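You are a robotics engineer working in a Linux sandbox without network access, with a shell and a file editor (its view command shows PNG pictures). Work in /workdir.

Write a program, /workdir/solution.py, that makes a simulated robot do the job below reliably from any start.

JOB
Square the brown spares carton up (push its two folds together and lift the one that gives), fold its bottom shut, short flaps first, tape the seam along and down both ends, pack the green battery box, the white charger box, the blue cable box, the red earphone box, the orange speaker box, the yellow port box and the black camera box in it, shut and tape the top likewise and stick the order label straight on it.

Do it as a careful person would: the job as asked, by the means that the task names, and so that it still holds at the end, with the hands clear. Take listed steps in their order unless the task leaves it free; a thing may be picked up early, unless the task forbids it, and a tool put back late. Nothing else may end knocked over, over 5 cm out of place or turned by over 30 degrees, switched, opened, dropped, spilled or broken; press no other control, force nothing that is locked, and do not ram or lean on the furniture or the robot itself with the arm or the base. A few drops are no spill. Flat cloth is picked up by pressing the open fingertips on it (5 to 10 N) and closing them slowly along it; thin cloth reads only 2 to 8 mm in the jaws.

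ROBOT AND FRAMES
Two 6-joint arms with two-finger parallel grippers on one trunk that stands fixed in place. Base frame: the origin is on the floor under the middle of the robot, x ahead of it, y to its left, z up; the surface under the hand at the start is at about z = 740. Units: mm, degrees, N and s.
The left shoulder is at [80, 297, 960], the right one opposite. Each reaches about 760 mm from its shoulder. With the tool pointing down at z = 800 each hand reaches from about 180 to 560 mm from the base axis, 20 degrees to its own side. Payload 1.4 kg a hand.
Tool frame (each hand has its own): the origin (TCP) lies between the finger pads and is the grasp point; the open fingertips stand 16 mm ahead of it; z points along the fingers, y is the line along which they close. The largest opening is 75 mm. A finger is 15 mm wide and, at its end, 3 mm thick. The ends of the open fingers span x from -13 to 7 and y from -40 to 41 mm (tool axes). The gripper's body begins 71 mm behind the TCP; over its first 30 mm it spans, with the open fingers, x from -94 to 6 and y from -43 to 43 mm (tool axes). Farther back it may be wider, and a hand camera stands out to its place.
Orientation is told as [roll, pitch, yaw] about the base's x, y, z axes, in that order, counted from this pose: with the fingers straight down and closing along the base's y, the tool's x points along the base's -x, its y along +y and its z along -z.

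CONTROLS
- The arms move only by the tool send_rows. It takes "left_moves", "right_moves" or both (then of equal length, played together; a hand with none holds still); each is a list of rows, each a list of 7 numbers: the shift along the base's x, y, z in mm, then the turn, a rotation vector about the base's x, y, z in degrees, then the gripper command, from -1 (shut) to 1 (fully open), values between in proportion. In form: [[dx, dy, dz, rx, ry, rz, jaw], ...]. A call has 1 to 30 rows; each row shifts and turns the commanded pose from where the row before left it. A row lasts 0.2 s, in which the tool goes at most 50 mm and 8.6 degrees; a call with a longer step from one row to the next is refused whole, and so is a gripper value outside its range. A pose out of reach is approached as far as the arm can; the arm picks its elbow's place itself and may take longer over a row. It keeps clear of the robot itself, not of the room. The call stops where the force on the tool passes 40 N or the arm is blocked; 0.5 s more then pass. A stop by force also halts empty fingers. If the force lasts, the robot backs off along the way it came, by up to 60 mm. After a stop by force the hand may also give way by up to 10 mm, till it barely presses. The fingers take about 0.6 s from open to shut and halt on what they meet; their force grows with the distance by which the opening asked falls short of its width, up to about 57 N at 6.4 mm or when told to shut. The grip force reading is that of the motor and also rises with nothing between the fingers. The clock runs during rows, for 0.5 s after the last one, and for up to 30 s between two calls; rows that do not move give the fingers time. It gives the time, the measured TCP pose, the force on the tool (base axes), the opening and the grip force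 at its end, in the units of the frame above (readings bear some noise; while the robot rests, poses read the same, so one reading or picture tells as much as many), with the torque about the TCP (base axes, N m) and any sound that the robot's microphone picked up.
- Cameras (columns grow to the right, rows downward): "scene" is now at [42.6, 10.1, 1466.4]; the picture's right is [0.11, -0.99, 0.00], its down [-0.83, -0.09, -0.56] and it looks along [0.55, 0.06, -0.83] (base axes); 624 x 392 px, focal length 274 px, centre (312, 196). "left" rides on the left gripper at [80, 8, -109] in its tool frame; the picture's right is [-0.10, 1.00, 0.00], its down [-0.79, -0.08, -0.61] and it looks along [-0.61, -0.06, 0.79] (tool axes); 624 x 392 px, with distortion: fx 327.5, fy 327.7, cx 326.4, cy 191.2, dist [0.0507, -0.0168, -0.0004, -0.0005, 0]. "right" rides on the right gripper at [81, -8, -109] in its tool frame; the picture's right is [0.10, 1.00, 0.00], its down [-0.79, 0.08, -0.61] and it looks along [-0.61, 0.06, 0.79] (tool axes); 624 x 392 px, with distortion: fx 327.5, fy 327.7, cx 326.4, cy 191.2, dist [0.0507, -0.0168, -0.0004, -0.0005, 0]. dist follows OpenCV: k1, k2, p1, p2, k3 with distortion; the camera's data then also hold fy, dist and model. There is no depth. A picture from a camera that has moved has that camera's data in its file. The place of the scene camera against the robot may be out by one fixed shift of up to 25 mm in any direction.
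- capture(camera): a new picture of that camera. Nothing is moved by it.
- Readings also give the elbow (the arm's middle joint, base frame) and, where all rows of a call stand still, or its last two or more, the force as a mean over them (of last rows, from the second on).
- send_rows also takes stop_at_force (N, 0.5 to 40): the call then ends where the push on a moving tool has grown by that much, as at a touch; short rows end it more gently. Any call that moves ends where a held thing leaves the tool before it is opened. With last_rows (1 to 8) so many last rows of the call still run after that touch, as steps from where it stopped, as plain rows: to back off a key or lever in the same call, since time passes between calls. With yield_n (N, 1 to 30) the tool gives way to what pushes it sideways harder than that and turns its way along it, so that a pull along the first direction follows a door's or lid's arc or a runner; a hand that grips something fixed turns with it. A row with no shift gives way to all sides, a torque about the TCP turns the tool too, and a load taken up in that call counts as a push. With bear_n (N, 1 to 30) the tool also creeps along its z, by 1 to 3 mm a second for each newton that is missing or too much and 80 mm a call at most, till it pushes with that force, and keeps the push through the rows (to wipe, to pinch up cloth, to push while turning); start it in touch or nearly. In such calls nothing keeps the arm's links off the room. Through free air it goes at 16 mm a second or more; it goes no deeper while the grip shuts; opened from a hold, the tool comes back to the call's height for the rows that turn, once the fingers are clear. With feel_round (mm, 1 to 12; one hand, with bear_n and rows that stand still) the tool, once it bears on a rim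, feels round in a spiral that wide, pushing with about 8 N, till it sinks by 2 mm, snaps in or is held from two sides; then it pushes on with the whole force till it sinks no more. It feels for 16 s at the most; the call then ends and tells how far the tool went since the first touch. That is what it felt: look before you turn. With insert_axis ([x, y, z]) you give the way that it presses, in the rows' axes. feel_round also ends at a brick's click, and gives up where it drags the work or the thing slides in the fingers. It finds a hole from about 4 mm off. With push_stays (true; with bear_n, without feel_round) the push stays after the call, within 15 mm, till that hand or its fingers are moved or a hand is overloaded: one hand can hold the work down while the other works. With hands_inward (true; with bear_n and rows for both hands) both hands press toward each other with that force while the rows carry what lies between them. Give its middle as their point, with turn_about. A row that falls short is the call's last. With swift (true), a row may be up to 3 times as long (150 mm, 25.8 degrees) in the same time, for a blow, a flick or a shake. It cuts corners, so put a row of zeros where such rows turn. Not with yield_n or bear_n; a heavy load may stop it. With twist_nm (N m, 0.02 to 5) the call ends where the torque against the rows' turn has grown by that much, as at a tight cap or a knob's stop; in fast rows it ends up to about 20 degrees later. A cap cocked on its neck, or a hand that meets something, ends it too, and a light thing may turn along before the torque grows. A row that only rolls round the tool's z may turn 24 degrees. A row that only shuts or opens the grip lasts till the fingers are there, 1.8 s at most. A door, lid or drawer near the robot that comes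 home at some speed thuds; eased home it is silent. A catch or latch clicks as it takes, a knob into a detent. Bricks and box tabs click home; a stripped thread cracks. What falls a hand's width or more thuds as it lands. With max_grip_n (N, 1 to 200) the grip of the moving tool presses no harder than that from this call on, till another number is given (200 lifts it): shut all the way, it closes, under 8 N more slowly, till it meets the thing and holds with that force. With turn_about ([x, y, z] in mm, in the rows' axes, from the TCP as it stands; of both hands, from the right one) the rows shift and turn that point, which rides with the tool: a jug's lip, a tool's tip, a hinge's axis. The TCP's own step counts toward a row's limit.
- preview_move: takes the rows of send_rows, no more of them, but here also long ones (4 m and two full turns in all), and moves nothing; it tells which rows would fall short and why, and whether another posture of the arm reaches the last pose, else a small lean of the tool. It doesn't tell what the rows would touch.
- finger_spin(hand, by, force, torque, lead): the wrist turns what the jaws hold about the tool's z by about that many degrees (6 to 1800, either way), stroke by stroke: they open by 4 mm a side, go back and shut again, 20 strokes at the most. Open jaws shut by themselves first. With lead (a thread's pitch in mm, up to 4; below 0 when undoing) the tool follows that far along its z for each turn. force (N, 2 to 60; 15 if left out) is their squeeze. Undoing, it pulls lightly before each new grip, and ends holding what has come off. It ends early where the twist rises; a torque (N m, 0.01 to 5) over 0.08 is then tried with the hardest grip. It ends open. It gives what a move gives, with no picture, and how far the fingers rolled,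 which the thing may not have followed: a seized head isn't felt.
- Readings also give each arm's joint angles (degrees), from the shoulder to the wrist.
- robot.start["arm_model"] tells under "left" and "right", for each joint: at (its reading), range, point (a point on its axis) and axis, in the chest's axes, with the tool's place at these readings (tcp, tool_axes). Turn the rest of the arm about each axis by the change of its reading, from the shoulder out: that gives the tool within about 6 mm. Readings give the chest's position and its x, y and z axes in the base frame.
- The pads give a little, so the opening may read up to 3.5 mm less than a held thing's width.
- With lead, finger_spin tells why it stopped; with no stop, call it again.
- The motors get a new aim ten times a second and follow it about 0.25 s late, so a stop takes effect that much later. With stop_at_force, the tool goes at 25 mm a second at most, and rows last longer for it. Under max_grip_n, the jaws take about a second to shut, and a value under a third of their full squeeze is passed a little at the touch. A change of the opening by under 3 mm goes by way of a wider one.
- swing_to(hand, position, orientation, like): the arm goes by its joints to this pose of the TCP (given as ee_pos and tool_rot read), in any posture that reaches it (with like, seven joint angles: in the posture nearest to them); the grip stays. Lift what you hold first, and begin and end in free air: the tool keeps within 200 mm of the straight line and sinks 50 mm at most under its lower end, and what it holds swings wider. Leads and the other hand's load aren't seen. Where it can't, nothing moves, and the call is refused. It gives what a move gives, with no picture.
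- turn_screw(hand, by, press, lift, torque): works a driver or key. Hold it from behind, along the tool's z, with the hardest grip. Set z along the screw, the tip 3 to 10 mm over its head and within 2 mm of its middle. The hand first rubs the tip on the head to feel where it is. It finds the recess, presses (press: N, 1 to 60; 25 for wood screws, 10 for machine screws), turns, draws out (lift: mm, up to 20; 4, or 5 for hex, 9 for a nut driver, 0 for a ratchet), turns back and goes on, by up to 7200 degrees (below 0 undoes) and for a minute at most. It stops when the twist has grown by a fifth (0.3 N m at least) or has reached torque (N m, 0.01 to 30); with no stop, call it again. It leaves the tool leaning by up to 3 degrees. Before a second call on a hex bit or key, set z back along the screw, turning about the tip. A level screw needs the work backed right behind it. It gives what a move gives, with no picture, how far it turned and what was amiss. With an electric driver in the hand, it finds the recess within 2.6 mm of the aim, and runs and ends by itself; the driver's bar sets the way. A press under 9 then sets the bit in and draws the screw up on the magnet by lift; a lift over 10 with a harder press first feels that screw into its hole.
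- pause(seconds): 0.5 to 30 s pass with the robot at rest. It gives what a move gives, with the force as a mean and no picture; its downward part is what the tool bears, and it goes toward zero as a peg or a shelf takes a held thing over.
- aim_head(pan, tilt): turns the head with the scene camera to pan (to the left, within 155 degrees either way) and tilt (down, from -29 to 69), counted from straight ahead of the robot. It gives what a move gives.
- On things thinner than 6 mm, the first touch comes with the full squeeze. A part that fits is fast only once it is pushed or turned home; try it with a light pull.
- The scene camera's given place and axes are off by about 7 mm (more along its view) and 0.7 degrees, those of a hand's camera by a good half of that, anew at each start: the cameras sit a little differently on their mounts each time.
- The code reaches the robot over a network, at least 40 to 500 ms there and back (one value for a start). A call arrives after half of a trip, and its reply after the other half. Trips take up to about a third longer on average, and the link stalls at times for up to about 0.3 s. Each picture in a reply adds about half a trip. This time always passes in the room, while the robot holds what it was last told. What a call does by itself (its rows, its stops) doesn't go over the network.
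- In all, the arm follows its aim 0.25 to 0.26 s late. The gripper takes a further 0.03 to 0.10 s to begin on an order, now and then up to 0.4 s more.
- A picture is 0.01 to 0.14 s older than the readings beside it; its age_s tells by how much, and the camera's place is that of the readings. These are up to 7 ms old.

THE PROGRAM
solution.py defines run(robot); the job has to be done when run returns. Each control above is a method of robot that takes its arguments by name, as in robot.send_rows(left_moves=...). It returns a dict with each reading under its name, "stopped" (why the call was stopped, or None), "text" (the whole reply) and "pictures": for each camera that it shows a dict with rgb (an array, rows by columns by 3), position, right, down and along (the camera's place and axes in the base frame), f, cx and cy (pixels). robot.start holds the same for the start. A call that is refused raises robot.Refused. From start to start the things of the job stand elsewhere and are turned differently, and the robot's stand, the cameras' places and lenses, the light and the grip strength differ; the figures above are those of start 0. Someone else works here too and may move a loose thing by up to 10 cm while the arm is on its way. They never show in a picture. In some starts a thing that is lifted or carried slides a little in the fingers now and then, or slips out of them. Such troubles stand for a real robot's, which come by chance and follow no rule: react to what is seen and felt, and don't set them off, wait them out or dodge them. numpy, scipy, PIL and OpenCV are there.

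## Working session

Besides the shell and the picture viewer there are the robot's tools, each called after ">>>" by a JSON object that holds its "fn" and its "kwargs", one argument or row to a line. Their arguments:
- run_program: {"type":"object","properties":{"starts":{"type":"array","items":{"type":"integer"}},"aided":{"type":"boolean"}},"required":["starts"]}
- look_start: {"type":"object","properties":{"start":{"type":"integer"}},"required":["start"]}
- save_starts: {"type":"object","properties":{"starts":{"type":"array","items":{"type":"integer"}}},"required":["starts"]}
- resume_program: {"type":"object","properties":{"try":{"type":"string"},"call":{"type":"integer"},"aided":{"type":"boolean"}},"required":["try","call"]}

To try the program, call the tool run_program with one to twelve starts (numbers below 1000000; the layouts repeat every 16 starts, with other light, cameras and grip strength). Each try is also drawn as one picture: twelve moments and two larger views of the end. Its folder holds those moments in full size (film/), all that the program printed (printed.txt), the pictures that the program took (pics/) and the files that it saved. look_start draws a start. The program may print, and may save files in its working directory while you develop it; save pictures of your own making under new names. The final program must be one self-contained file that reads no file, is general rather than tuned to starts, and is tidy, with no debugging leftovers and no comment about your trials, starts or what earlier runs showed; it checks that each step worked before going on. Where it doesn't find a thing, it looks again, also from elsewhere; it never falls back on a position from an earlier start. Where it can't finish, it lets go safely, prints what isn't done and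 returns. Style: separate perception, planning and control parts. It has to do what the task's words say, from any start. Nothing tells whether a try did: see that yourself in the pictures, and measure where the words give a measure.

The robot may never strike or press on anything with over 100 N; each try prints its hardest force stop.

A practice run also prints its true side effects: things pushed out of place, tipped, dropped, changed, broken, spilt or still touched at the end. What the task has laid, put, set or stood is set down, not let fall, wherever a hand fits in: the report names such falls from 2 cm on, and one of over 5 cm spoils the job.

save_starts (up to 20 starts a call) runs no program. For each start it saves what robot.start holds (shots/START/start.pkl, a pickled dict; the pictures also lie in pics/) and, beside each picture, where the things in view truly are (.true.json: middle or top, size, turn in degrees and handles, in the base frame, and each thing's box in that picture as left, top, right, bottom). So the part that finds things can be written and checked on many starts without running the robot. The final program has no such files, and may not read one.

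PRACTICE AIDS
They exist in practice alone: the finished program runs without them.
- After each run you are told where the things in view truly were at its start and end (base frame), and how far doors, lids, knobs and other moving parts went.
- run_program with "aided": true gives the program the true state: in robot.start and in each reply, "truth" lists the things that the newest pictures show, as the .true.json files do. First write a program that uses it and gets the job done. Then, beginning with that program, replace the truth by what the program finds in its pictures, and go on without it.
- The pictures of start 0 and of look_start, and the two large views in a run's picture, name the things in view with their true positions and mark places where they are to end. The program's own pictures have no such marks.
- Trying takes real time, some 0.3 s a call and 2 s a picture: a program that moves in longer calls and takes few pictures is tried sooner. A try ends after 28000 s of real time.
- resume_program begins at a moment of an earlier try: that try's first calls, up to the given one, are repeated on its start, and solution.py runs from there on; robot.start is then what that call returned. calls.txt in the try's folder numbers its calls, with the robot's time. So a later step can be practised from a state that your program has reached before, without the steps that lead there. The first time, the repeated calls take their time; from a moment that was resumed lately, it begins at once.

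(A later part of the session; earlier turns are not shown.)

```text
truly, at the start (base frame, mm): brown spares carton middle [448.0, 99.0, 742.0], turned -99.0 degrees; green battery box middle [677.0, -11.0, 749.0], turned 13.0 degrees; brown spares carton inside top [404.0, 106.0, 828.0], turned -99.0 degrees; white charger box middle [407.0, 331.0, 757.0], turned -91.0 degrees; blue cable box middle [658.0, 340.0, 752.0], turned 179.0 degrees; red earphone box middle [370.0, 406.0, 754.0], turned 90.0 degrees; orange speaker box middle [528.0, 292.0, 753.0], turned 143.0 degrees; yellow port box middle [375.0, -242.0, 750.0], turned -109.0 degrees; black camera box middle [571.0, 376.0, 751.0], turned -139.0 degrees; order label middle [737.0, -326.0, 815.0], turned -131.0 degrees; brown spares carton back bottom flap middle [329.0, -55.0, 752.0], turned to 0.0 degrees (shut 90.0, open 0.0); brown spares carton back wall middle [422.0, -69.0, 752.0], turned to 178.0 degrees (shut 90.0, open 0.0); brown spares carton left bottom flap middle [364.0, 148.0, 749.0], turned to 0.0 degrees (shut 90.0, open 0.0); brown spares carton front bottom flap middle [355.0, 113.0, 742.0], turned to 0.0 degrees (shut 90.0, open 0.0); brown spares carton left wall middle [453.0, 134.0, 749.0], turned to 2.0 degrees (shut 90.0, open 0.0); brown spares carton back top flap middle [515.0, -83.0, 752.0], turned to 0.0 degrees (shut 90.0, open 0.0)
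truly, at the end (base frame, mm): brown spares carton middle [482.0, 94.0, 792.0], turned -33.0 degrees; order label middle [434.0, -25.0, 845.0], turned -123.0 degrees; brown spares carton left top flap middle [371.0, 64.0, 839.0], turned to 90.0 degrees (shut 90.0, open 0.0); brown spares carton left wall middle [335.0, 86.0, 792.0], turned to 88.6 degrees (shut 90.0, open 0.0); brown spares carton front top flap middle [459.0, 58.0, 843.0], turned to 90.2 degrees (shut 90.0, open 0.0); brown spares carton back top flap middle [415.0, -18.0, 843.0], turned to 90.2 degrees (shut 90.0, open 0.0); brown spares carton back wall middle [391.0, -54.0, 792.0], turned to 91.4 degrees (shut 90.0, open 0.0); red tape gun middle [501.0, -306.0, 769.0], turned 4.0 degrees; brown spares carton right top flap middle [502.0, -24.0, 839.0], turned to 90.0 degrees (shut 90.0, open 0.0)
truly, parts that move: brown spares carton back bottom flap turns from 90 (shut) to 0 (open) degrees: 0 at the start, 0 to 90.3 on the way, 90 at the end; brown spares carton back wall turns from 90 (shut) to 0 (open) degrees: 178 at the start, 45 to 178 on the way, 91.4 at the end; brown spares carton left bottom flap turns from 90 (shut) to 0 (open) degrees: 0 at the start, 0 to 146.2 on the way, 89.7 at the end; brown spares carton front bottom flap turns from 90 (shut) to 0 (open) degrees: 0 at the start, -0.8 to 90.3 on the way, 90 at the end; brown spares carton left wall turns from 90 (shut) to 0 (open) degrees: 2 at the start, 2 to 135 on the way, 88.6 at the end; brown spares carton back top flap turns from 90 (shut) to 0 (open) degrees: 0 at the start, -1.9 to 90.3 on the way, 90.2 at the end; brown spares carton left top flap turns from 90 (shut) to 0 (open) degrees: 0 at the start, -1.5 to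 145.9 on the way, 90 at the end; brown spares carton front top flap turns from 90 (shut) to 0 (open) degrees: 0 at the start, 0 to 90.3 on the way, 90.2 at the end
Drawing back, as the left hand has missed its grasp.
The order is packed, taped and labelled.

start 339: the program ran to its end; ended at 1357 s after 699 calls; force stops 0; side effects: black camera box was let fall 4 cm into its place; picture: runs/102_start339/film.png
truly, at the start (base frame, mm): brown spares carton middle [438.0, -83.0, 742.0], turned -75.0 degrees; green battery box middle [665.0, 106.0, 749.0], turned -22.0 degrees; brown spares carton inside top [395.0, -95.0, 828.0], turned -75.0 degrees; white charger box middle [424.0, 133.0, 757.0], turned -151.0 degrees; blue cable box middle [422.0, 255.0, 752.0], turned 6.0 degrees; red earphone box middle [501.0, 237.0, 754.0], turned 18.0 degrees; orange speaker box middle [559.0, 123.0, 753.0], turned 28.0 degrees; yellow port box middle [307.0, -421.0, 750.0], turned -62.0 degrees; black camera box middle [314.0, 229.0, 751.0], turned 8.0 degrees; order label middle [682.0, -482.0, 815.0], turned -143.0 degrees; brown spares carton back bottom flap middle [391.0, -272.0, 752.0], turned to 0.0 degrees (shut 90.0, open 0.0); brown spares carton front bottom flap middle [347.0, -107.0, 742.0], turned to 0.0 degrees (shut 90.0, open 0.0); brown spares carton left bottom flap middle [342.0, -72.0, 749.0], turned to 0.0 degrees (shut 90.0, open 0.0); brown spares carton back wall middle [482.0, -247.0, 752.0], turned to 178.0 degrees (shut 90.0, open 0.0); brown spares carton left wall middle [429.0, -49.0, 749.0], turned to 2.0 degrees (shut 90.0, open 0.0); brown spares carton back top flap middle [572.0, -223.0, 752.0], turned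 to 0.0 degrees (shut 90.0, open 0.0)
truly, at the end (base frame, mm): brown spares carton middle [455.0, 61.0, 792.0], turned -27.0 degrees; order label middle [414.0, -64.0, 845.0], turned -117.0 degrees; brown spares carton back top flap middle [399.0, -57.0, 843.0], turned to 90.2 degrees (shut 90.0, open 0.0); brown spares carton back wall middle [379.0, -96.0, 792.0], turned to 91.4 degrees (shut 90.0, open 0.0); brown spares carton left top flap middle [348.0, 19.0, 839.0], turned to 90.0 degrees (shut 90.0, open 0.0); brown spares carton left wall middle [309.0, 38.0, 792.0], turned to 88.6 degrees (shut 90.0, open 0.0); brown spares carton front top flap middle [435.0, 22.0, 843.0], turned to 90.2 degrees (shut 90.0, open 0.0); brown spares carton right top flap middle [487.0, -54.0, 839.0], turned to 90.0 degrees (shut 90.0, open 0.0); red tape gun middle [449.0, -461.0, 769.0], turned 5.0 degrees
truly, parts that move: brown spares carton back bottom flap turns from 90 (shut) to 0 (open) degrees: 0 at the start, 0 to 90.3 on the way, 90 at the end; brown spares carton front bottom flap turns from 90 (shut) to 0 (open) degrees: 0 at the start, -0.8 to 90.3 on the way, 89.9 at the end; brown spares carton left bottom flap turns from 90 (shut) to 0 (open) degrees: 0 at the start, 0 to 148.9 on the way, 89.7 at the end; brown spares carton back wall turns from 90 (shut) to 0 (open) degrees: 178 at the start, 45 to 178 on the way, 91.4 at the end; brown spares carton left wall turns from 90 (shut) to 0 (open) degrees: 2 at the start, 2 to 135 on the way, 88.6 at the end; brown spares carton back top flap turns from 90 (shut) to 0 (open) degrees: 0 at the start, -3.1 to 90.3 on the way, 90.2 at the end; brown spares carton left top flap turns from 90 (shut) to 0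 (open) degrees: 0 at the start, 0 to 145.6 on the way, 90 at the end; brown spares carton front top flap turns from 90 (shut) to 0 (open) degrees: 0 at the start, 0 to 90.3 on the way, 90.2 at the end
Drawing back, as the carton has moved.
Drawing back, as the left hand has missed its grasp.
Drawing back, as the carton has moved.
Drawing back, as the left hand has missed its grasp.
Drawing back, as the left hand has missed its grasp.
The order is packed, taped and labelled.

start 340: the program ran to its end; ended at 1038 s after 492 calls; force stops 0; side effects: none; picture: runs/102_start340/film.png
truly, at the start (base frame, mm): brown spares carton middle [420.0, -19.0, 742.0], turned -111.0 degrees; green battery box middle [414.0, 179.0, 749.0], turned -13.0 degrees; brown spares carton inside top [378.0, -3.0, 828.0], turned -111.0 degrees; white charger box middle [275.0, 161.0, 757.0], turned 94.0 degrees; blue cable box middle [539.0, 227.0, 752.0], turned 122.0 degrees; red earphone box middle [274.0, 308.0, 754.0], turned -176.0 degrees; orange speaker box middle [556.0, 314.0, 753.0], turned 78.0 degrees; yellow port box middle [325.0, -331.0, 750.0], turned -60.0 degrees; black camera box middle [428.0, 282.0, 751.0], turned 16.0 degrees; order label middle [635.0, -394.0, 815.0], turned -132.0 degrees; brown spares carton back bottom flap middle [272.0, -145.0, 752.0], turned to 0.0 degrees (shut 90.0, open 0.0); brown spares carton back wall middle [360.0, -178.0, 752.0], turned to 178.0 degrees (shut 90.0, open 0.0); brown spares carton front bottom flap middle [332.0, 14.0, 742.0], turned to 0.0 degrees (shut 90.0, open 0.0); brown spares carton left bottom flap middle [348.0, 46.0, 749.0], turned to 0.0 degrees (shut 90.0, open 0.0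); brown spares carton back top flap middle [448.0, -211.0, 752.0], turned to 0.0 degrees (shut 90.0, open 0.0); brown spares carton left wall middle [432.0, 14.0, 749.0], turned to 2.0 degrees (shut 90.0, open 0.0)
truly, at the end (base frame, mm): brown spares carton middle [456.0, 53.0, 792.0], turned -40.0 degrees; order label middle [408.0, -74.0, 845.0], turned -129.0 degrees; brown spares carton back top flap middle [376.0, -50.0, 843.0], turned to 90.2 degrees (shut 90.0, open 0.0); brown spares carton left top flap middle [342.0, 35.0, 839.0], turned to 89.9 degrees (shut 90.0, open 0.0); brown spares carton back wall middle [348.0, -84.0, 792.0], turned to 91.4 degrees (shut 90.0, open 0.0); red tape gun middle [396.0, -404.0, 769.0], turned 6.0 degrees; brown spares carton left wall middle [308.0, 62.0, 792.0], turned to 88.6 degrees (shut 90.0, open 0.0); brown spares carton right top flap middle [462.0, -66.0, 839.0], turned to 89.9 degrees (shut 90.0, open 0.0); brown spares carton front top flap middle [428.0, 19.0, 843.0], turned to 90.2 degrees (shut 90.0, open 0.0); brown spares carton right wall middle [496.0, -93.0, 792.0], turned to 88.6 degrees (shut 90.0, open 0.0)
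truly, parts that move: brown spares carton back bottom flap turns from 90 (shut) to 0 (open) degrees: 0 at the start, 0 to 90.3 on the way, 90 at the end; brown spares carton back wall turns from 90 (shut) to 0 (open) degrees: 178 at the start, 45 to 178 on the way, 91.4 at the end; brown spares carton front bottom flap turns from 90 (shut) to 0 (open) degrees: 0 at the start, -0.9 to 90.3 on the way, 90 at the end; brown spares carton left bottom flap turns from 90 (shut) to 0 (open) degrees: 0 at the start, 0 to 145.3 on the way, 89.7 at the end; brown spares carton back top flap turns from 90 (shut) to 0 (open) degrees: 0 at the start, -1.2 to 90.3 on the way, 90.2 at the end; brown spares carton left wall turns from 90 (shut) to 0 (open) degrees: 2 at the start, 2 to 135 on the way, 88.6 at the end; brown spares carton left top flap turns from 90 (shut) to 0 (open) degrees: 0 at the start, -1.9 to 145.9 on the way, 89.9 at the end; brown spares carton front top flap turns from 90 (shut) to 0 (open) degrees: 0 at the start, 0 to 90.3 on the way, 90.2 at the end
The order is packed, taped and labelled.

start 341: the program ran to its end; ended at 1055 s after 510 calls; force stops 0; side effects: none; picture: runs/102_start341/film.png
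truly, at the start (base frame, mm): brown spares carton middle [387.0, 41.0, 742.0], turned -94.0 degrees; green battery box middle [399.0, 232.0, 749.0], turned -110.0 degrees; brown spares carton inside top [343.0, 44.0, 828.0], turned -94.0 degrees; white charger box middle [295.0, 263.0, 757.0], turned -118.0 degrees; blue cable box middle [578.0, 71.0, 752.0], turned -40.0 degrees; red earphone box middle [258.0, 353.0, 754.0], turned -9.0 degrees; orange speaker box middle [505.0, 296.0, 753.0], turned 159.0 degrees; yellow port box middle [297.0, -343.0, 750.0], turned -65.0 degrees; black camera box middle [492.0, 211.0, 751.0], turned 162.0 degrees; order label middle [642.0, -343.0, 815.0], turned -136.0 degrees; brown spares carton back bottom flap middle [281.0, -122.0, 752.0], turned to 0.0 degrees (shut 90.0, open 0.0); brown spares carton back wall middle [374.0, -129.0, 752.0], turned to 178.0 degrees (shut 90.0, open 0.0); brown spares carton left bottom flap middle [300.0, 83.0, 749.0], turned to 0.0 degrees (shut 90.0, open 0.0); brown spares carton left wall middle [390.0, 76.0, 749.0], turned to 2.0 degrees (shut 90.0, open 0.0); brown spares carton back top flap middle [468.0, -136.0, 752.0], turned to 0.0 degrees (shut 90.0, open 0.0); brown spares carton front bottom flap middle [294.0, 48.0, 742.0], turned to 0.0 degrees (shut 90.0, open 0.0)
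truly, at the end (base frame, mm): brown spares carton middle [471.0, 62.0, 792.0], turned -28.0 degrees; order label middle [429.0, -68.0, 845.0], turned -119.0 degrees; red tape gun middle [403.0, -358.0, 769.0], turned 5.0 degrees; brown spares carton back top flap middle [414.0, -55.0, 843.0], turned to 90.2 degrees (shut 90.0, open 0.0); brown spares carton left top flap middle [363.0, 21.0, 839.0], turned to 90.0 degrees (shut 90.0, open 0.0); brown spares carton back wall middle [394.0, -94.0, 792.0], turned to 91.4 degrees (shut 90.0, open 0.0); brown spares carton left wall middle [325.0, 41.0, 792.0], turned to 88.6 degrees (shut 90.0, open 0.0); brown spares carton front top flap middle [451.0, 24.0, 843.0], turned to 90.2 degrees (shut 90.0, open 0.0); brown spares carton right top flap middle [502.0, -53.0, 839.0], turned to 90.0 degrees (shut 90.0, open 0.0)
truly, parts that move: brown spares carton back bottom flap turns from 90 (shut) to 0 (open) degrees: 0 at the start, -1.4 to 90.3 on the way, 90 at the end; brown spares carton back wall turns from 90 (shut) to 0 (open) degrees: 178 at the start, 45 to 178 on the way, 91.4 at the end; brown spares carton left bottom flap turns from 90 (shut) to 0 (open) degrees: 0 at the start, 0 to 147.7 on the way, 89.7 at the end; brown spares carton left wall turns from 90 (shut) to 0 (open) degrees: 2 at the start, 2 to 135 on the way, 88.6 at the end; brown spares carton back top flap turns from 90 (shut) to 0 (open) degrees: 0 at the start, -1.2 to 90.3 on the way, 90.2 at the end; brown spares carton front bottom flap turns from 90 (shut) to 0 (open) degrees: 0 at the start, -1.5 to 90.3 on the way, 90 at the end; brown spares carton left top flap turns from 90 (shut) to 0 (open) degrees: 0 at the start, -0.7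 to 141.3 on the way, 90 at the end; brown spares carton front top flap turns from 90 (shut) to 0 (open) degrees: 0 at the start, 0 to 90.3 on the way, 90.2 at the end
Drawing back, as the carton has moved.
The order is packed, taped and labelled.

start 342: the program ran to its end; ended at 980 s after 514 calls; force stops 0; side effects: pk carton back bottom is still touched; picture: runs/102_start342/film.png
truly, at the start (base frame, mm): brown spares carton middle [395.0, 74.0, 742.0], turned -92.0 degrees; green battery box middle [420.0, 323.0, 749.0], turned 61.0 degrees; brown spares carton inside top [351.0, 76.0, 828.0], turned -92.0 degrees; white charger box middle [292.0, 290.0, 757.0], turned -71.0 degrees; blue cable box middle [575.0, 249.0, 752.0], turned 171.0 degrees; red earphone box middle [258.0, 402.0, 754.0], turned -28.0 degrees; orange speaker box middle [539.0, 353.0, 753.0], turned -30.0 degrees; yellow port box middle [265.0, -277.0, 750.0], turned -89.0 degrees; black camera box middle [398.0, 413.0, 751.0], turned 1.0 degrees; brown spares carton back bottom flap middle [295.0, -92.0, 752.0], turned to 0.0 degrees (shut 90.0, open 0.0); brown spares carton back wall middle [388.0, -96.0, 752.0], turned to 178.0 degrees (shut 90.0, open 0.0); brown spares carton front bottom flap middle [301.0, 78.0, 742.0], turned to 0.0 degrees (shut 90.0, open 0.0); brown spares carton left bottom flap middle [307.0, 113.0, 749.0], turned to 0.0 degrees (shut 90.0, open 0.0); brown spares carton left wall middle [397.0, 109.0, 749.0], turned to 2.0 degrees (shut 90.0, open 0.0); brown spares carton back top flap middle [482.0, -99.0, 752.0], turned to 0.0 degrees (shut 90.0, open 0.0); brown spares carton front top flap middle [489.0, 70.0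, 742.0], turned to 0.0 degrees (shut 90.0, open 0.0)
truly, at the end (base frame, mm): white charger box middle [292.0, 290.0, 757.0], turned -71.0 degrees; red earphone box middle [256.0, 400.0, 754.0], turned -29.0 degrees; orange speaker box middle [539.0, 353.0, 753.0], turned -30.0 degrees; black camera box middle [398.0, 413.0, 751.0], turned 1.0 degrees; order label middle [645.0, -331.0, 815.0], turned -124.0 degrees; brown spares carton back top flap middle [271.0, -248.0, 965.0], turned to -0.3 degrees (shut 90.0, open 0.0); brown spares carton back wall middle [186.0, -248.0, 924.0], turned to 92.3 degrees (shut 90.0, open 0.0); brown spares carton right top flap middle [303.0, -364.0, 889.0], turned to 7.8 degrees (shut 90.0, open 0.0); brown spares carton left top flap middle [278.0, -168.0, 867.0], turned to 75.6 degrees (shut 90.0, open 0.0); brown spares carton back bottom flap middle [159.0, -250.0, 863.0], turned to 88.8 degrees (shut 90.0, open 0.0); brown spares carton front top flap middle [346.0, -248.0, 809.0], turned to 0.4 degrees (shut 90.0, open 0.0); brown spares carton left wall middle [226.0, -126.0, 842.0], turned to 87.7 degrees (shut 90.0, open 0.0); red tape gun middle [362.0, -310.0, 769.0], turned 61.0 degrees
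truly, parts that move: brown spares carton back bottom flap turns from 90 (shut) to 0 (open) degrees: 0 at the start, -0.3 to 90.3 on the way, 88.8 at the end; brown spares carton back wall turns from 90 (shut) to 0 (open) degrees: 178 at the start, 45 to 178 on the way, 92.3 at the end; brown spares carton front bottom flap turns from 90 (shut) to 0 (open) degrees: 0 at the start, -1 to 90.3 on the way, 89.5 at the end; brown spares carton left bottom flap turns from 90 (shut) to 0 (open) degrees: 0 at the start, 0 to 148 on the way, 89.7 at the end; brown spares carton left wall turns from 90 (shut) to 0 (open) degrees: 2 at the start, 2 to 135 on the way, 87.7 at the end; brown spares carton back top flap turns from 90 (shut) to 0 (open) degrees: 0 at the start, -4.1 to 0.1 on the way, -0.3 at the end; brown spares carton front top flap turns from 90 (shut) to 0 (open) degrees: 0 at the start, -8.8 to 2.2 on the way, 0.4 at the end; brown spares carton left top flap turns from 90 (shut) to 0 (open) degrees: 0 at the start, 0 to 140.7 on the way, 75.6 at the end
Drawing back, as stopped in row 6 (left hand): the arm was blocked (hand on something outside); the commanded pose is now the measured one.
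Drawing back, as the carton has moved.
Drawing back, as the carton has moved.
Drawing back, as the carton is not to be seen as it should be.
Drawing back, as the carton is not to be seen as it should be.
Drawing back, as the carton is not to be seen as it should be.
Drawing back, as the carton is not to be seen as it should be.
Drawing back, as the carton is not to be seen as it should be.
Stopped at step 14, as the carton is not to be seen as it should be.
Drawing back, as stopped in row 19 (right hand): the arm was blocked (upper arm on something outside); the commanded pose is now the measured one.
While drawing back, stopped in row 16 (right hand): the arm was blocked (upper arm on something outside); the commanded pose is now the measured one.
Drawing back, as the carton is not to be seen as it should be.
Drawing back, as the carton leans on the robot.
Drawing back, as the hands have no room to turn the carton.
Drawing back, as the hands have no room to turn the carton.
Drawing back, as the hands have no room to turn the carton.
Stopped at step 22, as the hands have no room to turn the carton.
Not done: pack the red box; pack the white box; pack the black box; pack the orange box; fold the short flaps of the top; turn the top's seam to the gun; shut and tape the top; stick the label on; put the tape gun back.

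start 343: the program ran to its end; ended at 1248 s after 597 calls; force stops 0; side effects: none; picture: runs/102_start343/film.png
truly, at the start (base frame, mm): brown spares carton middle [523.0, -87.0, 742.0], turned -100.0 degrees; green battery box middle [547.0, 227.0, 749.0], turned 51.0 degrees; brown spares carton inside top [479.0, -79.0, 828.0], turned -100.0 degrees; white charger box middle [379.0, 130.0, 757.0], turned 167.0 degrees; blue cable box middle [722.0, -102.0, 752.0], turned 53.0 degrees; red earphone box middle [421.0, 231.0, 754.0], turned -140.0 degrees; orange speaker box middle [678.0, 191.0, 753.0], turned 149.0 degrees; yellow port box middle [480.0, -414.0, 750.0], turned -116.0 degrees; black camera box middle [743.0, 35.0, 751.0], turned 151.0 degrees; brown spares carton back bottom flap middle [400.0, -237.0, 752.0], turned to 0.0 degrees (shut 90.0, open 0.0); brown spares carton back wall middle [492.0, -254.0, 752.0], turned to 178.0 degrees (shut 90.0, open 0.0); brown spares carton front bottom flap middle [431.0, -70.0, 742.0], turned to 0.0 degrees (shut 90.0, open 0.0); brown spares carton left bottom flap middle [441.0, -36.0, 749.0], turned to 0.0 degrees (shut 90.0, open 0.0); brown spares carton back top flap middle [585.0, -271.0, 752.0], turned to 0.0 degrees (shut 90.0, open 0.0); brown spares carton left wall middle [529.0, -52.0, 749.0], turned to 2.0 degrees (shut 90.0, open 0.0); brown spares carton front top flap middle [615.0, -103.0, 742.0], turned to 0.0 degrees (shut 90.0, open 0.0)
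truly, at the end (base frame, mm): brown spares carton middle [530.0, 54.0, 792.0], turned -33.0 degrees; order label middle [481.0, -65.0, 845.0], turned -122.0 degrees; brown spares carton back top flap middle [462.0, -57.0, 843.0], turned to 90.2 degrees (shut 90.0, open 0.0); brown spares carton back wall middle [439.0, -94.0, 792.0], turned to 91.4 degrees (shut 90.0, open 0.0); brown spares carton left top flap middle [419.0, 24.0, 839.0], turned to 89.9 degrees (shut 90.0, open 0.0); brown spares carton left wall middle [382.0, 46.0, 792.0], turned to 88.6 degrees (shut 90.0, open 0.0); brown spares carton right top flap middle [550.0, -63.0, 839.0], turned to 90.1 degrees (shut 90.0, open 0.0); brown spares carton front top flap middle [506.0, 18.0, 843.0], turned to 90.2 degrees (shut 90.0, open 0.0)
truly, parts that move: brown spares carton back bottom flap turns from 90 (shut) to 0 (open) degrees: 0 at the start, 0 to 90.3 on the way, 90 at the end; brown spares carton back wall turns from 90 (shut) to 0 (open) degrees: 178 at the start, 45 to 178 on the way, 91.4 at the end; brown spares carton front bottom flap turns from 90 (shut) to 0 (open) degrees: 0 at the start, -0.9 to 90.3 on the way, 90 at the end; brown spares carton left bottom flap turns from 90 (shut) to 0 (open) degrees: 0 at the start, 0 to 148.1 on the way, 89.7 at the end; brown spares carton back top flap turns from 90 (shut) to 0 (open) degrees: 0 at the start, -1.1 to 90.3 on the way, 90.2 at the end; brown spares carton left wall turns from 90 (shut) to 0 (open) degrees: 2 at the start, 2 to 135 on the way, 88.6 at the end; brown spares carton front top flap turns from 90 (shut) to 0 (open) degrees: 0 at the start, 0 to 90.3 on the way, 90.2 at the end; brown spares carton left top flap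 turns from 90 (shut) to 0 (open) degrees: 0 at the start, 0 to 141.3 on the way, 89.9 at the end
Drawing back, as the blue box cannot be taken as it lies.
The order is packed, taped and labelled.
```

```bash
cd /workdir; timeout 60 python3 ends.py 102; cat ends.py; ls runs/102_start342/ runs/102_start342/film; ls runs/102_start342/pics | wc -l
```

```text
(1560, 1200) 640 400
import sys,glob
from PIL import Image, ImageDraw
run=sys.argv[1]
ds=sorted(glob.glob(f'runs/{run}_start*'))
tiles=[]
for d in ds:
    f=sorted(glob.glob(d+'/film/*.png'))[-1]
    im=Image.open(f).convert('RGB')
    w,h=im.size
    im=im.crop((int(w*.15),int(h*.15),int(w*.88),int(h*.82))).resize((520,300),Image.LANCZOS)
    ImageDraw.Draw(im).text((3,3),d[-3:],fill=(255,255,0))
    tiles.append(im)
cols=3
rows=(len(tiles)+cols-1)//cols
o=Image.new('RGB',(520*cols,300*rows))
for i,t in enumerate(tiles): o.paste(t,(520*(i%cols),300*(i//cols)))
o.save('pics/ends.png')
print(o.size, w,h)
runs/102_start342/:
calls.txt
film
film.png
pics
printed.txt
solution.py

runs/102_start342/film:
00_0s.png
01_69s.png
02_175s.png
03_265s.png
04_398s.png
05_480s.png
06_562s.png
07_692s.png
08_763s.png
09_836s.png
10_890s.png
11_980s.png
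244
```

View /workdir/pics/ends.png

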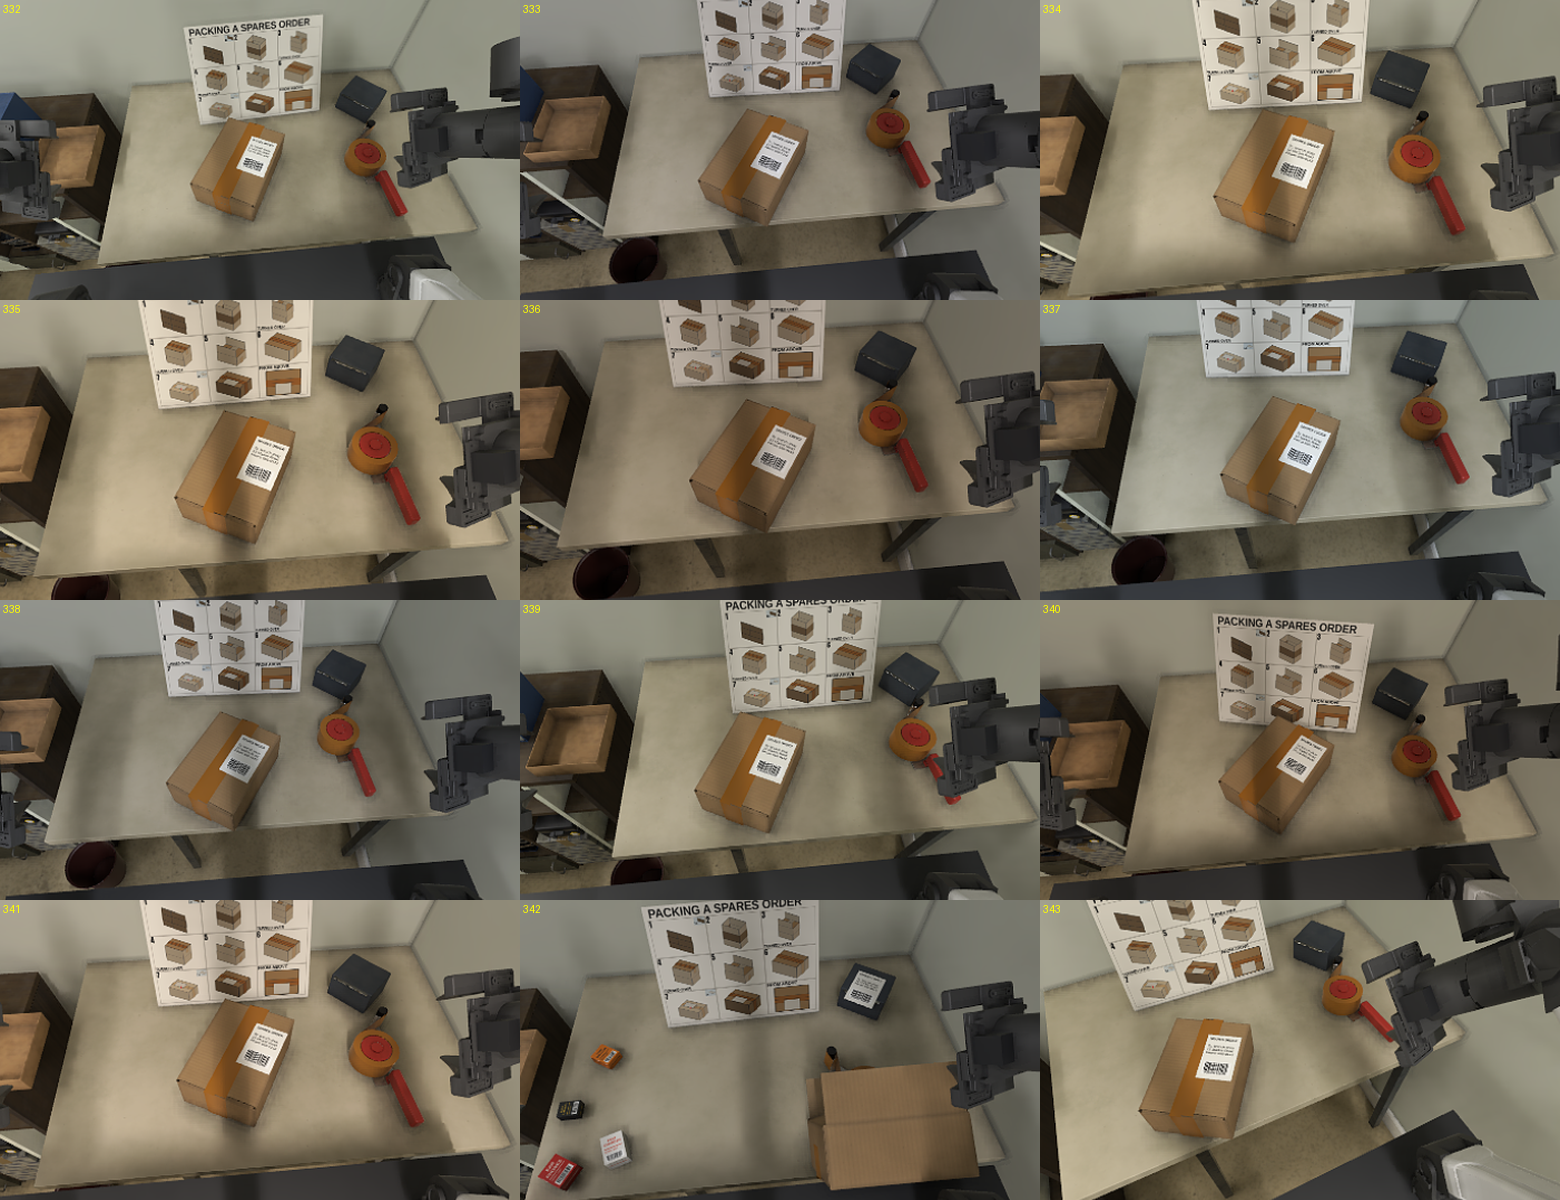

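View /workdir/runs/102_start342/film.png

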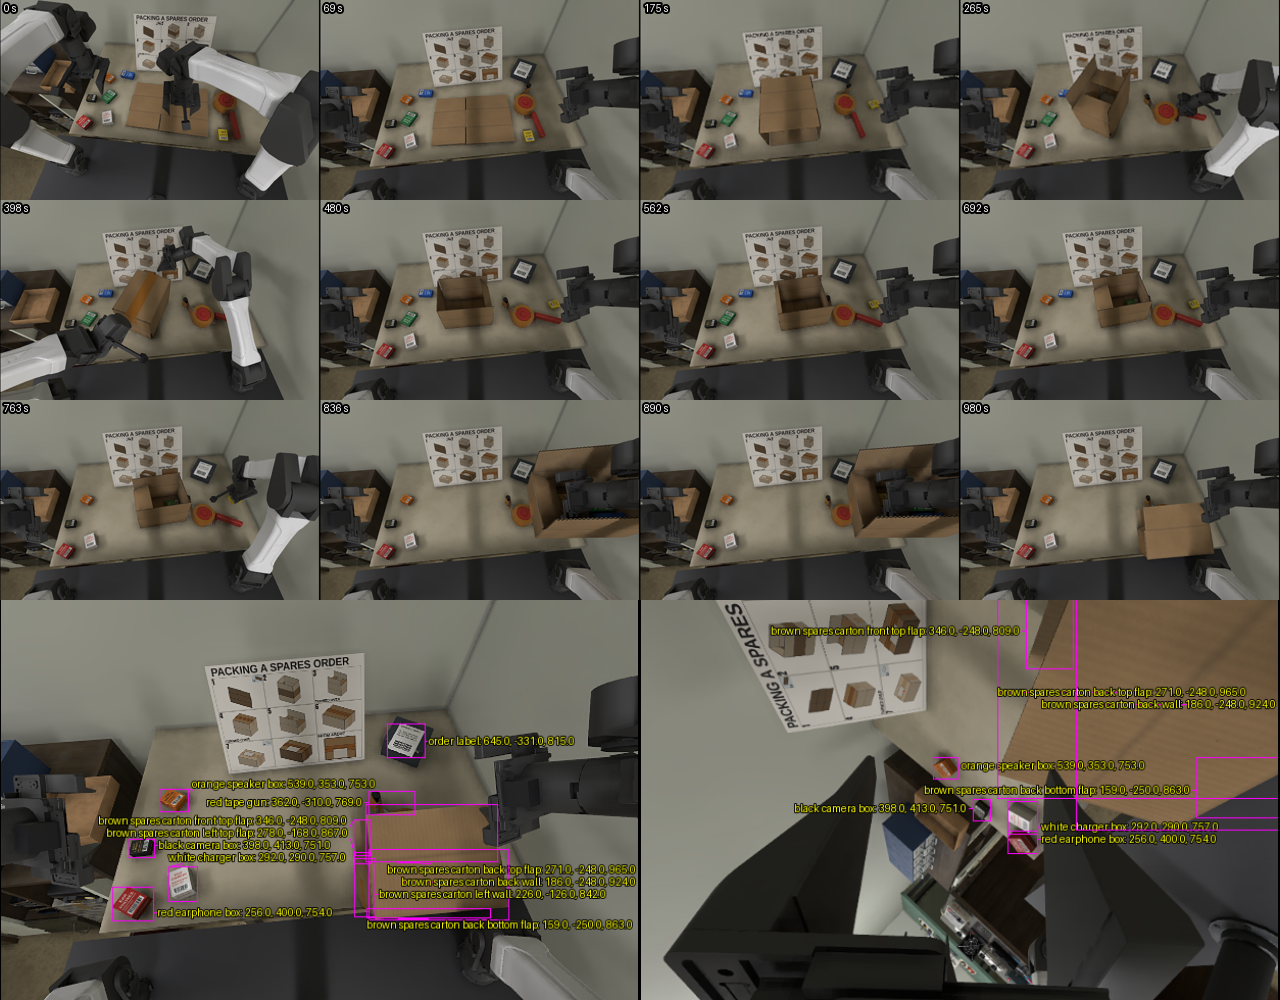

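```bash
cd /workdir; cat mont.py | head -30; awk '{print}' runs/102_start342/calls.txt | sed -n '255,385p' | cut -c1-110; grep -n "def pack" -A22 p/i_job.py; grep -n "def stow" -A40 p/*.py | cut -c1-190 | head -120
```

```text
import sys,glob,os
from PIL import Image, ImageDraw
fs=[]
for a in sys.argv[1:]:
    run,sel=a.split(':'); r,s=run.split('_')
    fs+=[glob.glob(f'runs/{r}_start{s}/pics/{int(n):03d}_*.png')[0] for n in sel.split(',')]
W,H=400,260; C=4
im=Image.new('RGB',(W*C,H*((len(fs)+C-1)//C)))
for i,f in enumerate(fs):
    t=Image.open(f).convert('RGB')
    if 'scene' in f: t=t.crop((110,40,580,345))
    t=t.resize((W,H)); ImageDraw.Draw(t).text((3,3),f.split('/')[1][9:]+' '+os.path.basename(f),fill=(255,255,0)); im.paste(t,(W*(i%C),H*(i//C)))
im.save('pics/mont.png')
255 539.1 s send_rows
256 541.2 s send_rows
257 542.2 s send_rows
258 544.2 s send_rows
259 545.7 s send_rows
260 546.9 s send_rows
261 550.6 s send_rows
262 551.4 s swing_to
263 551.6 s capture
264 551.8 s capture
265 552.0 s capture
266 552.3 s capture
267 557.5 s send_rows
268 557.6 s capture
269 561.5 s send_rows
270 561.7 s capture
271 565.4 s send_rows
272 565.5 s capture
273 569.5 s send_rows
274 569.6 s capture
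275 573.8 s send_rows
276 574.0 s capture
277 576.5 s send_rows
278 578.5 s send_rows
279 580.9 s send_rows
280 582.6 s send_rows
281 584.9 s send_rows
282 586.1 s send_rows
283 587.8 s send_rows
284 588.8 s send_rows
285 590.8 s send_rows
286 592.2 s send_rows
287 593.5 s send_rows
288 594.6 s pause
289 594.8 s capture
290 598.8 s send_rows
291 598.9 s capture
292 601.3 s send_rows
293 603.1 s send_rows
294 605.4 s send_rows
295 607.0 s send_rows
296 607.1 s capture
297 611.3 s send_rows
298 614.1 s send_rows
299 615.9 s send_rows
300 617.0 s send_rows
301 619.4 s send_rows
302 620.5 s send_rows
303 623.0 s send_rows
304 624.1 s send_rows
305 626.5 s send_rows
306 627.6 s send_rows
307 630.0 s send_rows
308 631.3 s send_rows
309 633.1 s send_rows
310 634.8 s send_rows
311 637.6 s send_rows
312 644.3 s send_rows
313 646.1 s send_rows
314 646.2 s capture
315 648.6 s send_rows
316 650.4 s send_rows
317 652.9 s send_rows
318 654.5 s send_rows
319 654.7 s capture
320 655.6 s send_rows
321 657.5 s send_rows
322 659.5 s send_rows
323 661.7 s send_rows
324 662.6 s swing_to
325 664.2 s send_rows
326 665.5 s send_rows
327 667.1 s send_rows
328 668.2 s send_rows
329 670.2 s send_rows
330 671.7 s send_rows
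331 673.0 s send_rows
332 679.7 s send_rows
333 681.3 s send_rows
334 682.2 s swing_to
335 682.3 s capture
336 682.5 s capture
337 682.7 s capture
338 683.0 s capture
339 688.1 s send_rows
340 688.3 s capture
341 692.3 s send_rows
342 692.4 s capture
343 699.2 s send_rows
344 701.1 s send_rows
345 701.3 s capture
346 703.6 s send_rows
347 705.5 s send_rows
348 707.9 s send_rows
349 709.6 s send_rows
350 709.7 s capture
351 716.5 s send_rows
352 719.4 s send_rows
353 721.3 s send_rows
354 722.3 s send_rows
355 724.8 s send_rows
356 725.8 s send_rows
357 728.2 s send_rows
358 729.3 s send_rows
359 731.7 s send_rows
360 732.8 s send_rows
361 735.2 s send_rows
362 736.3 s send_rows
363 738.7 s send_rows
364 739.8 s send_rows
365 741.0 s send_rows
366 743.1 s send_rows
367 744.5 s send_rows
368 747.4 s send_rows
369 753.9 s send_rows
370 754.0 s capture
371 756.3 s send_rows
372 758.3 s send_rows
373 760.8 s send_rows
374 762.4 s send_rows
375 762.5 s capture
376 769.3 s send_rows
377 770.5 s send_rows
378 773.4 s send_rows
379 775.2 s send_rows
380 776.3 s send_rows
381 778.3 s send_rows
382 780.0 s send_rows
383 782.8 s send_rows
384 788.9 s send_rows
385 789.1 s capture
829:    def pack(self, name):
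830-        """Put a box into the carton.  It is in once the jaws have held it all the way to its place there."""
831-        if self.world.carton.pose.R[2, 2] < 0.99:
832-            raise Failed("the carton has fallen over")
833-        if name not in self.world.boxes and name in self.world.lifted and self.has_fallen_in(name):
834-            return
835-        for _ in range(6):
836-            chosen = self.take_box(name, self.planner.packing)
837-            if chosen or not (self.shift(self.box(name), [], self.planner) or self.unblock(self.box(name)) or self.make_way(self.box(name))):
838-                break
839-        if chosen is None:
840-            raise Failed(f"the {name} box cannot be taken as it lies")
841-        hand, _, place, way = chosen
842-        self.check_carton()
843-        self.put(hand, way)
844-        self.world.packed[name] = place.at(self.world.carton.lid.inv() @ place.pose)
845-        trace("stowed", self.world.packed[name].pose.p, place)
846-
847-    def has_fallen_in(self, name):
848-        """Look for a box that is lost from the hand, in the carton and on the table.  Returns whether it is in the carton."""
849-        lid = self.world.carton.lid
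850-        expected = Box(name, lid.shifted(-UP * 80))
851-        self.go_alone("left", self.planner.view_from("left", expected.pose.p, 370, UP, 0))
p/g_plan.py:461:    def stowing(self, name, hand):
p/g_plan.py-462-        """The best places for a box in the upright carton.  Each hand reaches the end that is away from its own side."""
p/g_plan.py-463-        meant = np.multiply(self.STOWAGE[name], (SIDE[hand], 1))
p/g_plan.py-464-        rated = []
p/g_plan.py-465-        for spot in itertools.product((self.END * SIDE[hand], *range(-24, 25, 4)), (meant[1], *range(-45, 46, 15))):
p/g_plan.py-466-            box, room = self.stowed(name, spot)
p/g_plan.py-467-            rated.append((min(room, 13) - np.linalg.norm(spot - meant) / 10, box))
p/g_plan.py-468-        best = max(rating for rating, _ in rated)
p/g_plan.py-469-        return [box.at(self.world.carton.lid @ box.pose) for rating, box in sorted(rated, key=lambda pair: -pair[0])[:2] if rating > best - 1]
p/g_plan.py-470-
p/g_plan.py:471:    def stowed(self, name, spot):
p/g_plan.py-472-        """A box at a spot in the lid's frame, on the bottom or on another box.
p/g_plan.py-473-
p/g_plan.py-474-        Also tells how many mm it has to spare: beside it, under the short flaps as they are bent in, and before it would tip.
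p/g_plan.py-475-        """
p/g_plan.py-476-        half, packed = np.divide(Box.SIZES[name], 2), list(self.world.packed.values())
p/g_plan.py-477-        gaps = [(np.abs(spot - box.pose.p[:2]) - half[:2] - np.ptp(box.corners, axis=0)[:2] / 2).max() for box in packed]
p/g_plan.py-478-        under = max((box for box, gap in zip(packed, gaps) if gap < 0), key=lambda box: box.top[2], default=None)
p/g_plan.py-479-        bottom = under.top[2] if under else Carton.CARD * (1 + (abs(spot[0]) > 30)) - 2 * Carton.LID
p/g_plan.py-480-        to_wall = vec(Carton.LONG, Carton.WIDE) / 2 - np.abs(spot) - half[:2]
p/g_plan.py-481-        below_hinge = -1.5 * Carton.CARD - bottom - 2 * half[2]
p/g_plan.py-482-        rooms = [gap for box, gap in zip(packed, gaps) if box.top[2] > bottom + 3]
p/g_plan.py-483-        rooms += [to_wall[1] - 12, max(below_hinge - 54, math.hypot(to_wall[0], below_hinge) - Carton.FLAP + 4), below_hinge - 18]
p/g_plan.py-484-        if under:
p/g_plan.py-485-            rooms.append((under.size / 2 - np.abs(under.pose.inv()((*spot, 0))))[:2].min() - 8)
p/g_plan.py-486-        return Box(name, Pose((*spot, bottom + half[2]))), min(rooms)
p/g_plan.py-487-
p/g_plan.py-488-    def packing(self, box):
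p/g_plan.py-489-        """The hand, the grasp, the place in the upright carton and the way there for a box; None if it cannot be taken as it lies."""
p/g_plan.py-490-        carton = self.world.carton
p/g_plan.py-491-        ease = self.judge(ignored=["carton", box.name], extra=Carton(carton.pose).panels()[:8])
p/g_plan.py-492-        hand = self.nearer(box.pose.p)
p/g_plan.py-493-        if box.tipped:
p/g_plan.py-494-            return None
p/g_plan.py-495-
p/g_plan.py-496-        def choices():
p/g_plan.py-497-            for stowed in self.stowing(box.name, hand):
p/g_plan.py-498-                pitches = (35, 30, 40) if abs(carton.lid.inv()(stowed.pose.p)[0]) > 50 else (0, 6, -6)
p/g_plan.py-499-                for pitch, turn in itertools.product(pitches, (0, 180)):
p/g_plan.py-500-                    grasp, place = box_grasp(box, turn, pitch), stowed.at(stowed.pose.moved(0, 0, turn + 90 - 90 * SIDE[hand]))
p/g_plan.py-501-                    if not self.fumbled(box.pose @ grasp) and ease(hand, reaching(box, grasp)) > 3:
p/g_plan.py-502-                        for last, first in itertools.product((0, 6, 12), (12, 22, 32)):
p/g_plan.py-503-                            yield hand, grasp, place, lowering(first, last, place, grasp, carton.lid)
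p/g_plan.py-504-        plan, rating = best_of(choices(), lambda plan: ease(hand, plan[3]), 3.5)
p/g_plan.py-505-        return plan if rating > -3 else None
p/g_plan.py-506-
p/g_plan.py-507-    def foreseen(self, name, gun):
p/g_plan.py-508-        """A planner for the time when the named box is to be packed."""
p/g_plan.py-509-        world, order = copy.copy(self.world), list(self.STOWAGE)
p/g_plan.py-510-        world.carton, world.gun = self.open_carton(), gun
p/g_plan.py-511-        world.boxes = {other: box for other, box in world.boxes.items() if other in order[order.index(name):]}
```

```bash
cd /workdir; ls runs/102_start342/pics | grep png | tr '\n' ' '; echo; ls runs/102_start339/pics | grep png | tail -90 | tr '\n' ' '
```

```text
000_left.png 000_right.png 000_scene.png 004_scene.png 007_left.png 009_left.png 012_left.png 014_left.png 018_left.png 021_left.png 024_right.png 026_right.png 029_right.png 031_right.png 035_right.png 038_right.png 040_scene.png 041_scene.png 042_scene.png 043_scene.png 045_right.png 062_right.png 071_scene.png 072_left.png 073_right.png 075_scene.png 096_scene.png 097_left.png 098_right.png 100_scene.png 104_scene.png 108_scene.png 109_left.png 110_right.png 112_scene.png 118_scene.png 119_left.png 120_right.png 129_scene.png 130_left.png 131_right.png 132_scene.png 134_scene.png 135_right.png 149_scene.png 151_scene.png 164_scene.png 165_right.png 206_scene.png 207_left.png 208_right.png 210_right.png 212_scene.png 219_scene.png 220_left.png 221_right.png 223_scene.png 228_scene.png 229_left.png 230_right.png 232_scene.png 239_scene.png 240_left.png 241_right.png 243_scene.png 247_scene.png 251_scene.png 252_left.png 253_right.png 261_scene.png 262_left.png 263_right.png 265_left.png 270_scene.png 293_scene.png 294_left.png 295_right.png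 296_scene.png 298_left.png 300_scene.png 302_left.png 304_scene.png 306_left.png 319_left.png 321_left.png 327_scene.png 346_left.png 351_scene.png 367_scene.png 368_left.png 369_right.png 370_scene.png 372_left.png 374_scene.png 377_left.png 382_scene.png 403_right.png 408_scene.png 418_left.png 423_scene.png 438_scene.png 439_left.png 440_right.png 448_scene.png 449_left.png 450_right.png 458_scene.png 459_left.png 460_right.png 468_scene.png 469_left.png 470_right.png 478_scene.png 479_left.png 480_right.png 488_scene.png 507_scene.png 508_left.png 509_right.png 517_scene.png 518_left.png 519_right.png 
303_scene.png 304_left.png 305_right.png 307_left.png 312_left.png 314_left.png 320_left.png 322_left.png 327_scene.png 336_left.png 341_scene.png 356_scene.png 357_left.png 358_right.png 359_scene.png 361_left.png 363_scene.png 365_left.png 377_scene.png 378_left.png 379_right.png 380_scene.png 382_left.png 384_scene.png 386_left.png 391_left.png 393_left.png 407_left.png 409_left.png 414_scene.png 423_right.png 428_scene.png 443_scene.png 444_left.png 445_right.png 446_scene.png 448_left.png 450_scene.png 452_right.png 457_scene.png 467_left.png 480_scene.png 481_left.png 482_right.png 483_scene.png 485_left.png 487_scene.png 490_left.png 502_scene.png 503_left.png 504_right.png 505_scene.png 507_left.png 509_scene.png 511_left.png 524_left.png 526_left.png 531_scene.png 552_left.png 557_scene.png 571_left.png 573_left.png 578_scene.png 598_right.png 603_scene.png 612_scene.png 617_scene.png 618_left.png 619_right.png 627_scene.png 628_left.png 629_right.png 630_scene.png 632_scene.png 644_scene.png 645_right.png 684_scene.png 685_left.png 686_right.png 688_right.png 690_scene.png 692_right.png 699_scene.png 716_scene.png 717_left.png 718_right.png 719_scene.png 721_scene.png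 722_right.png 735_scene.png 
```

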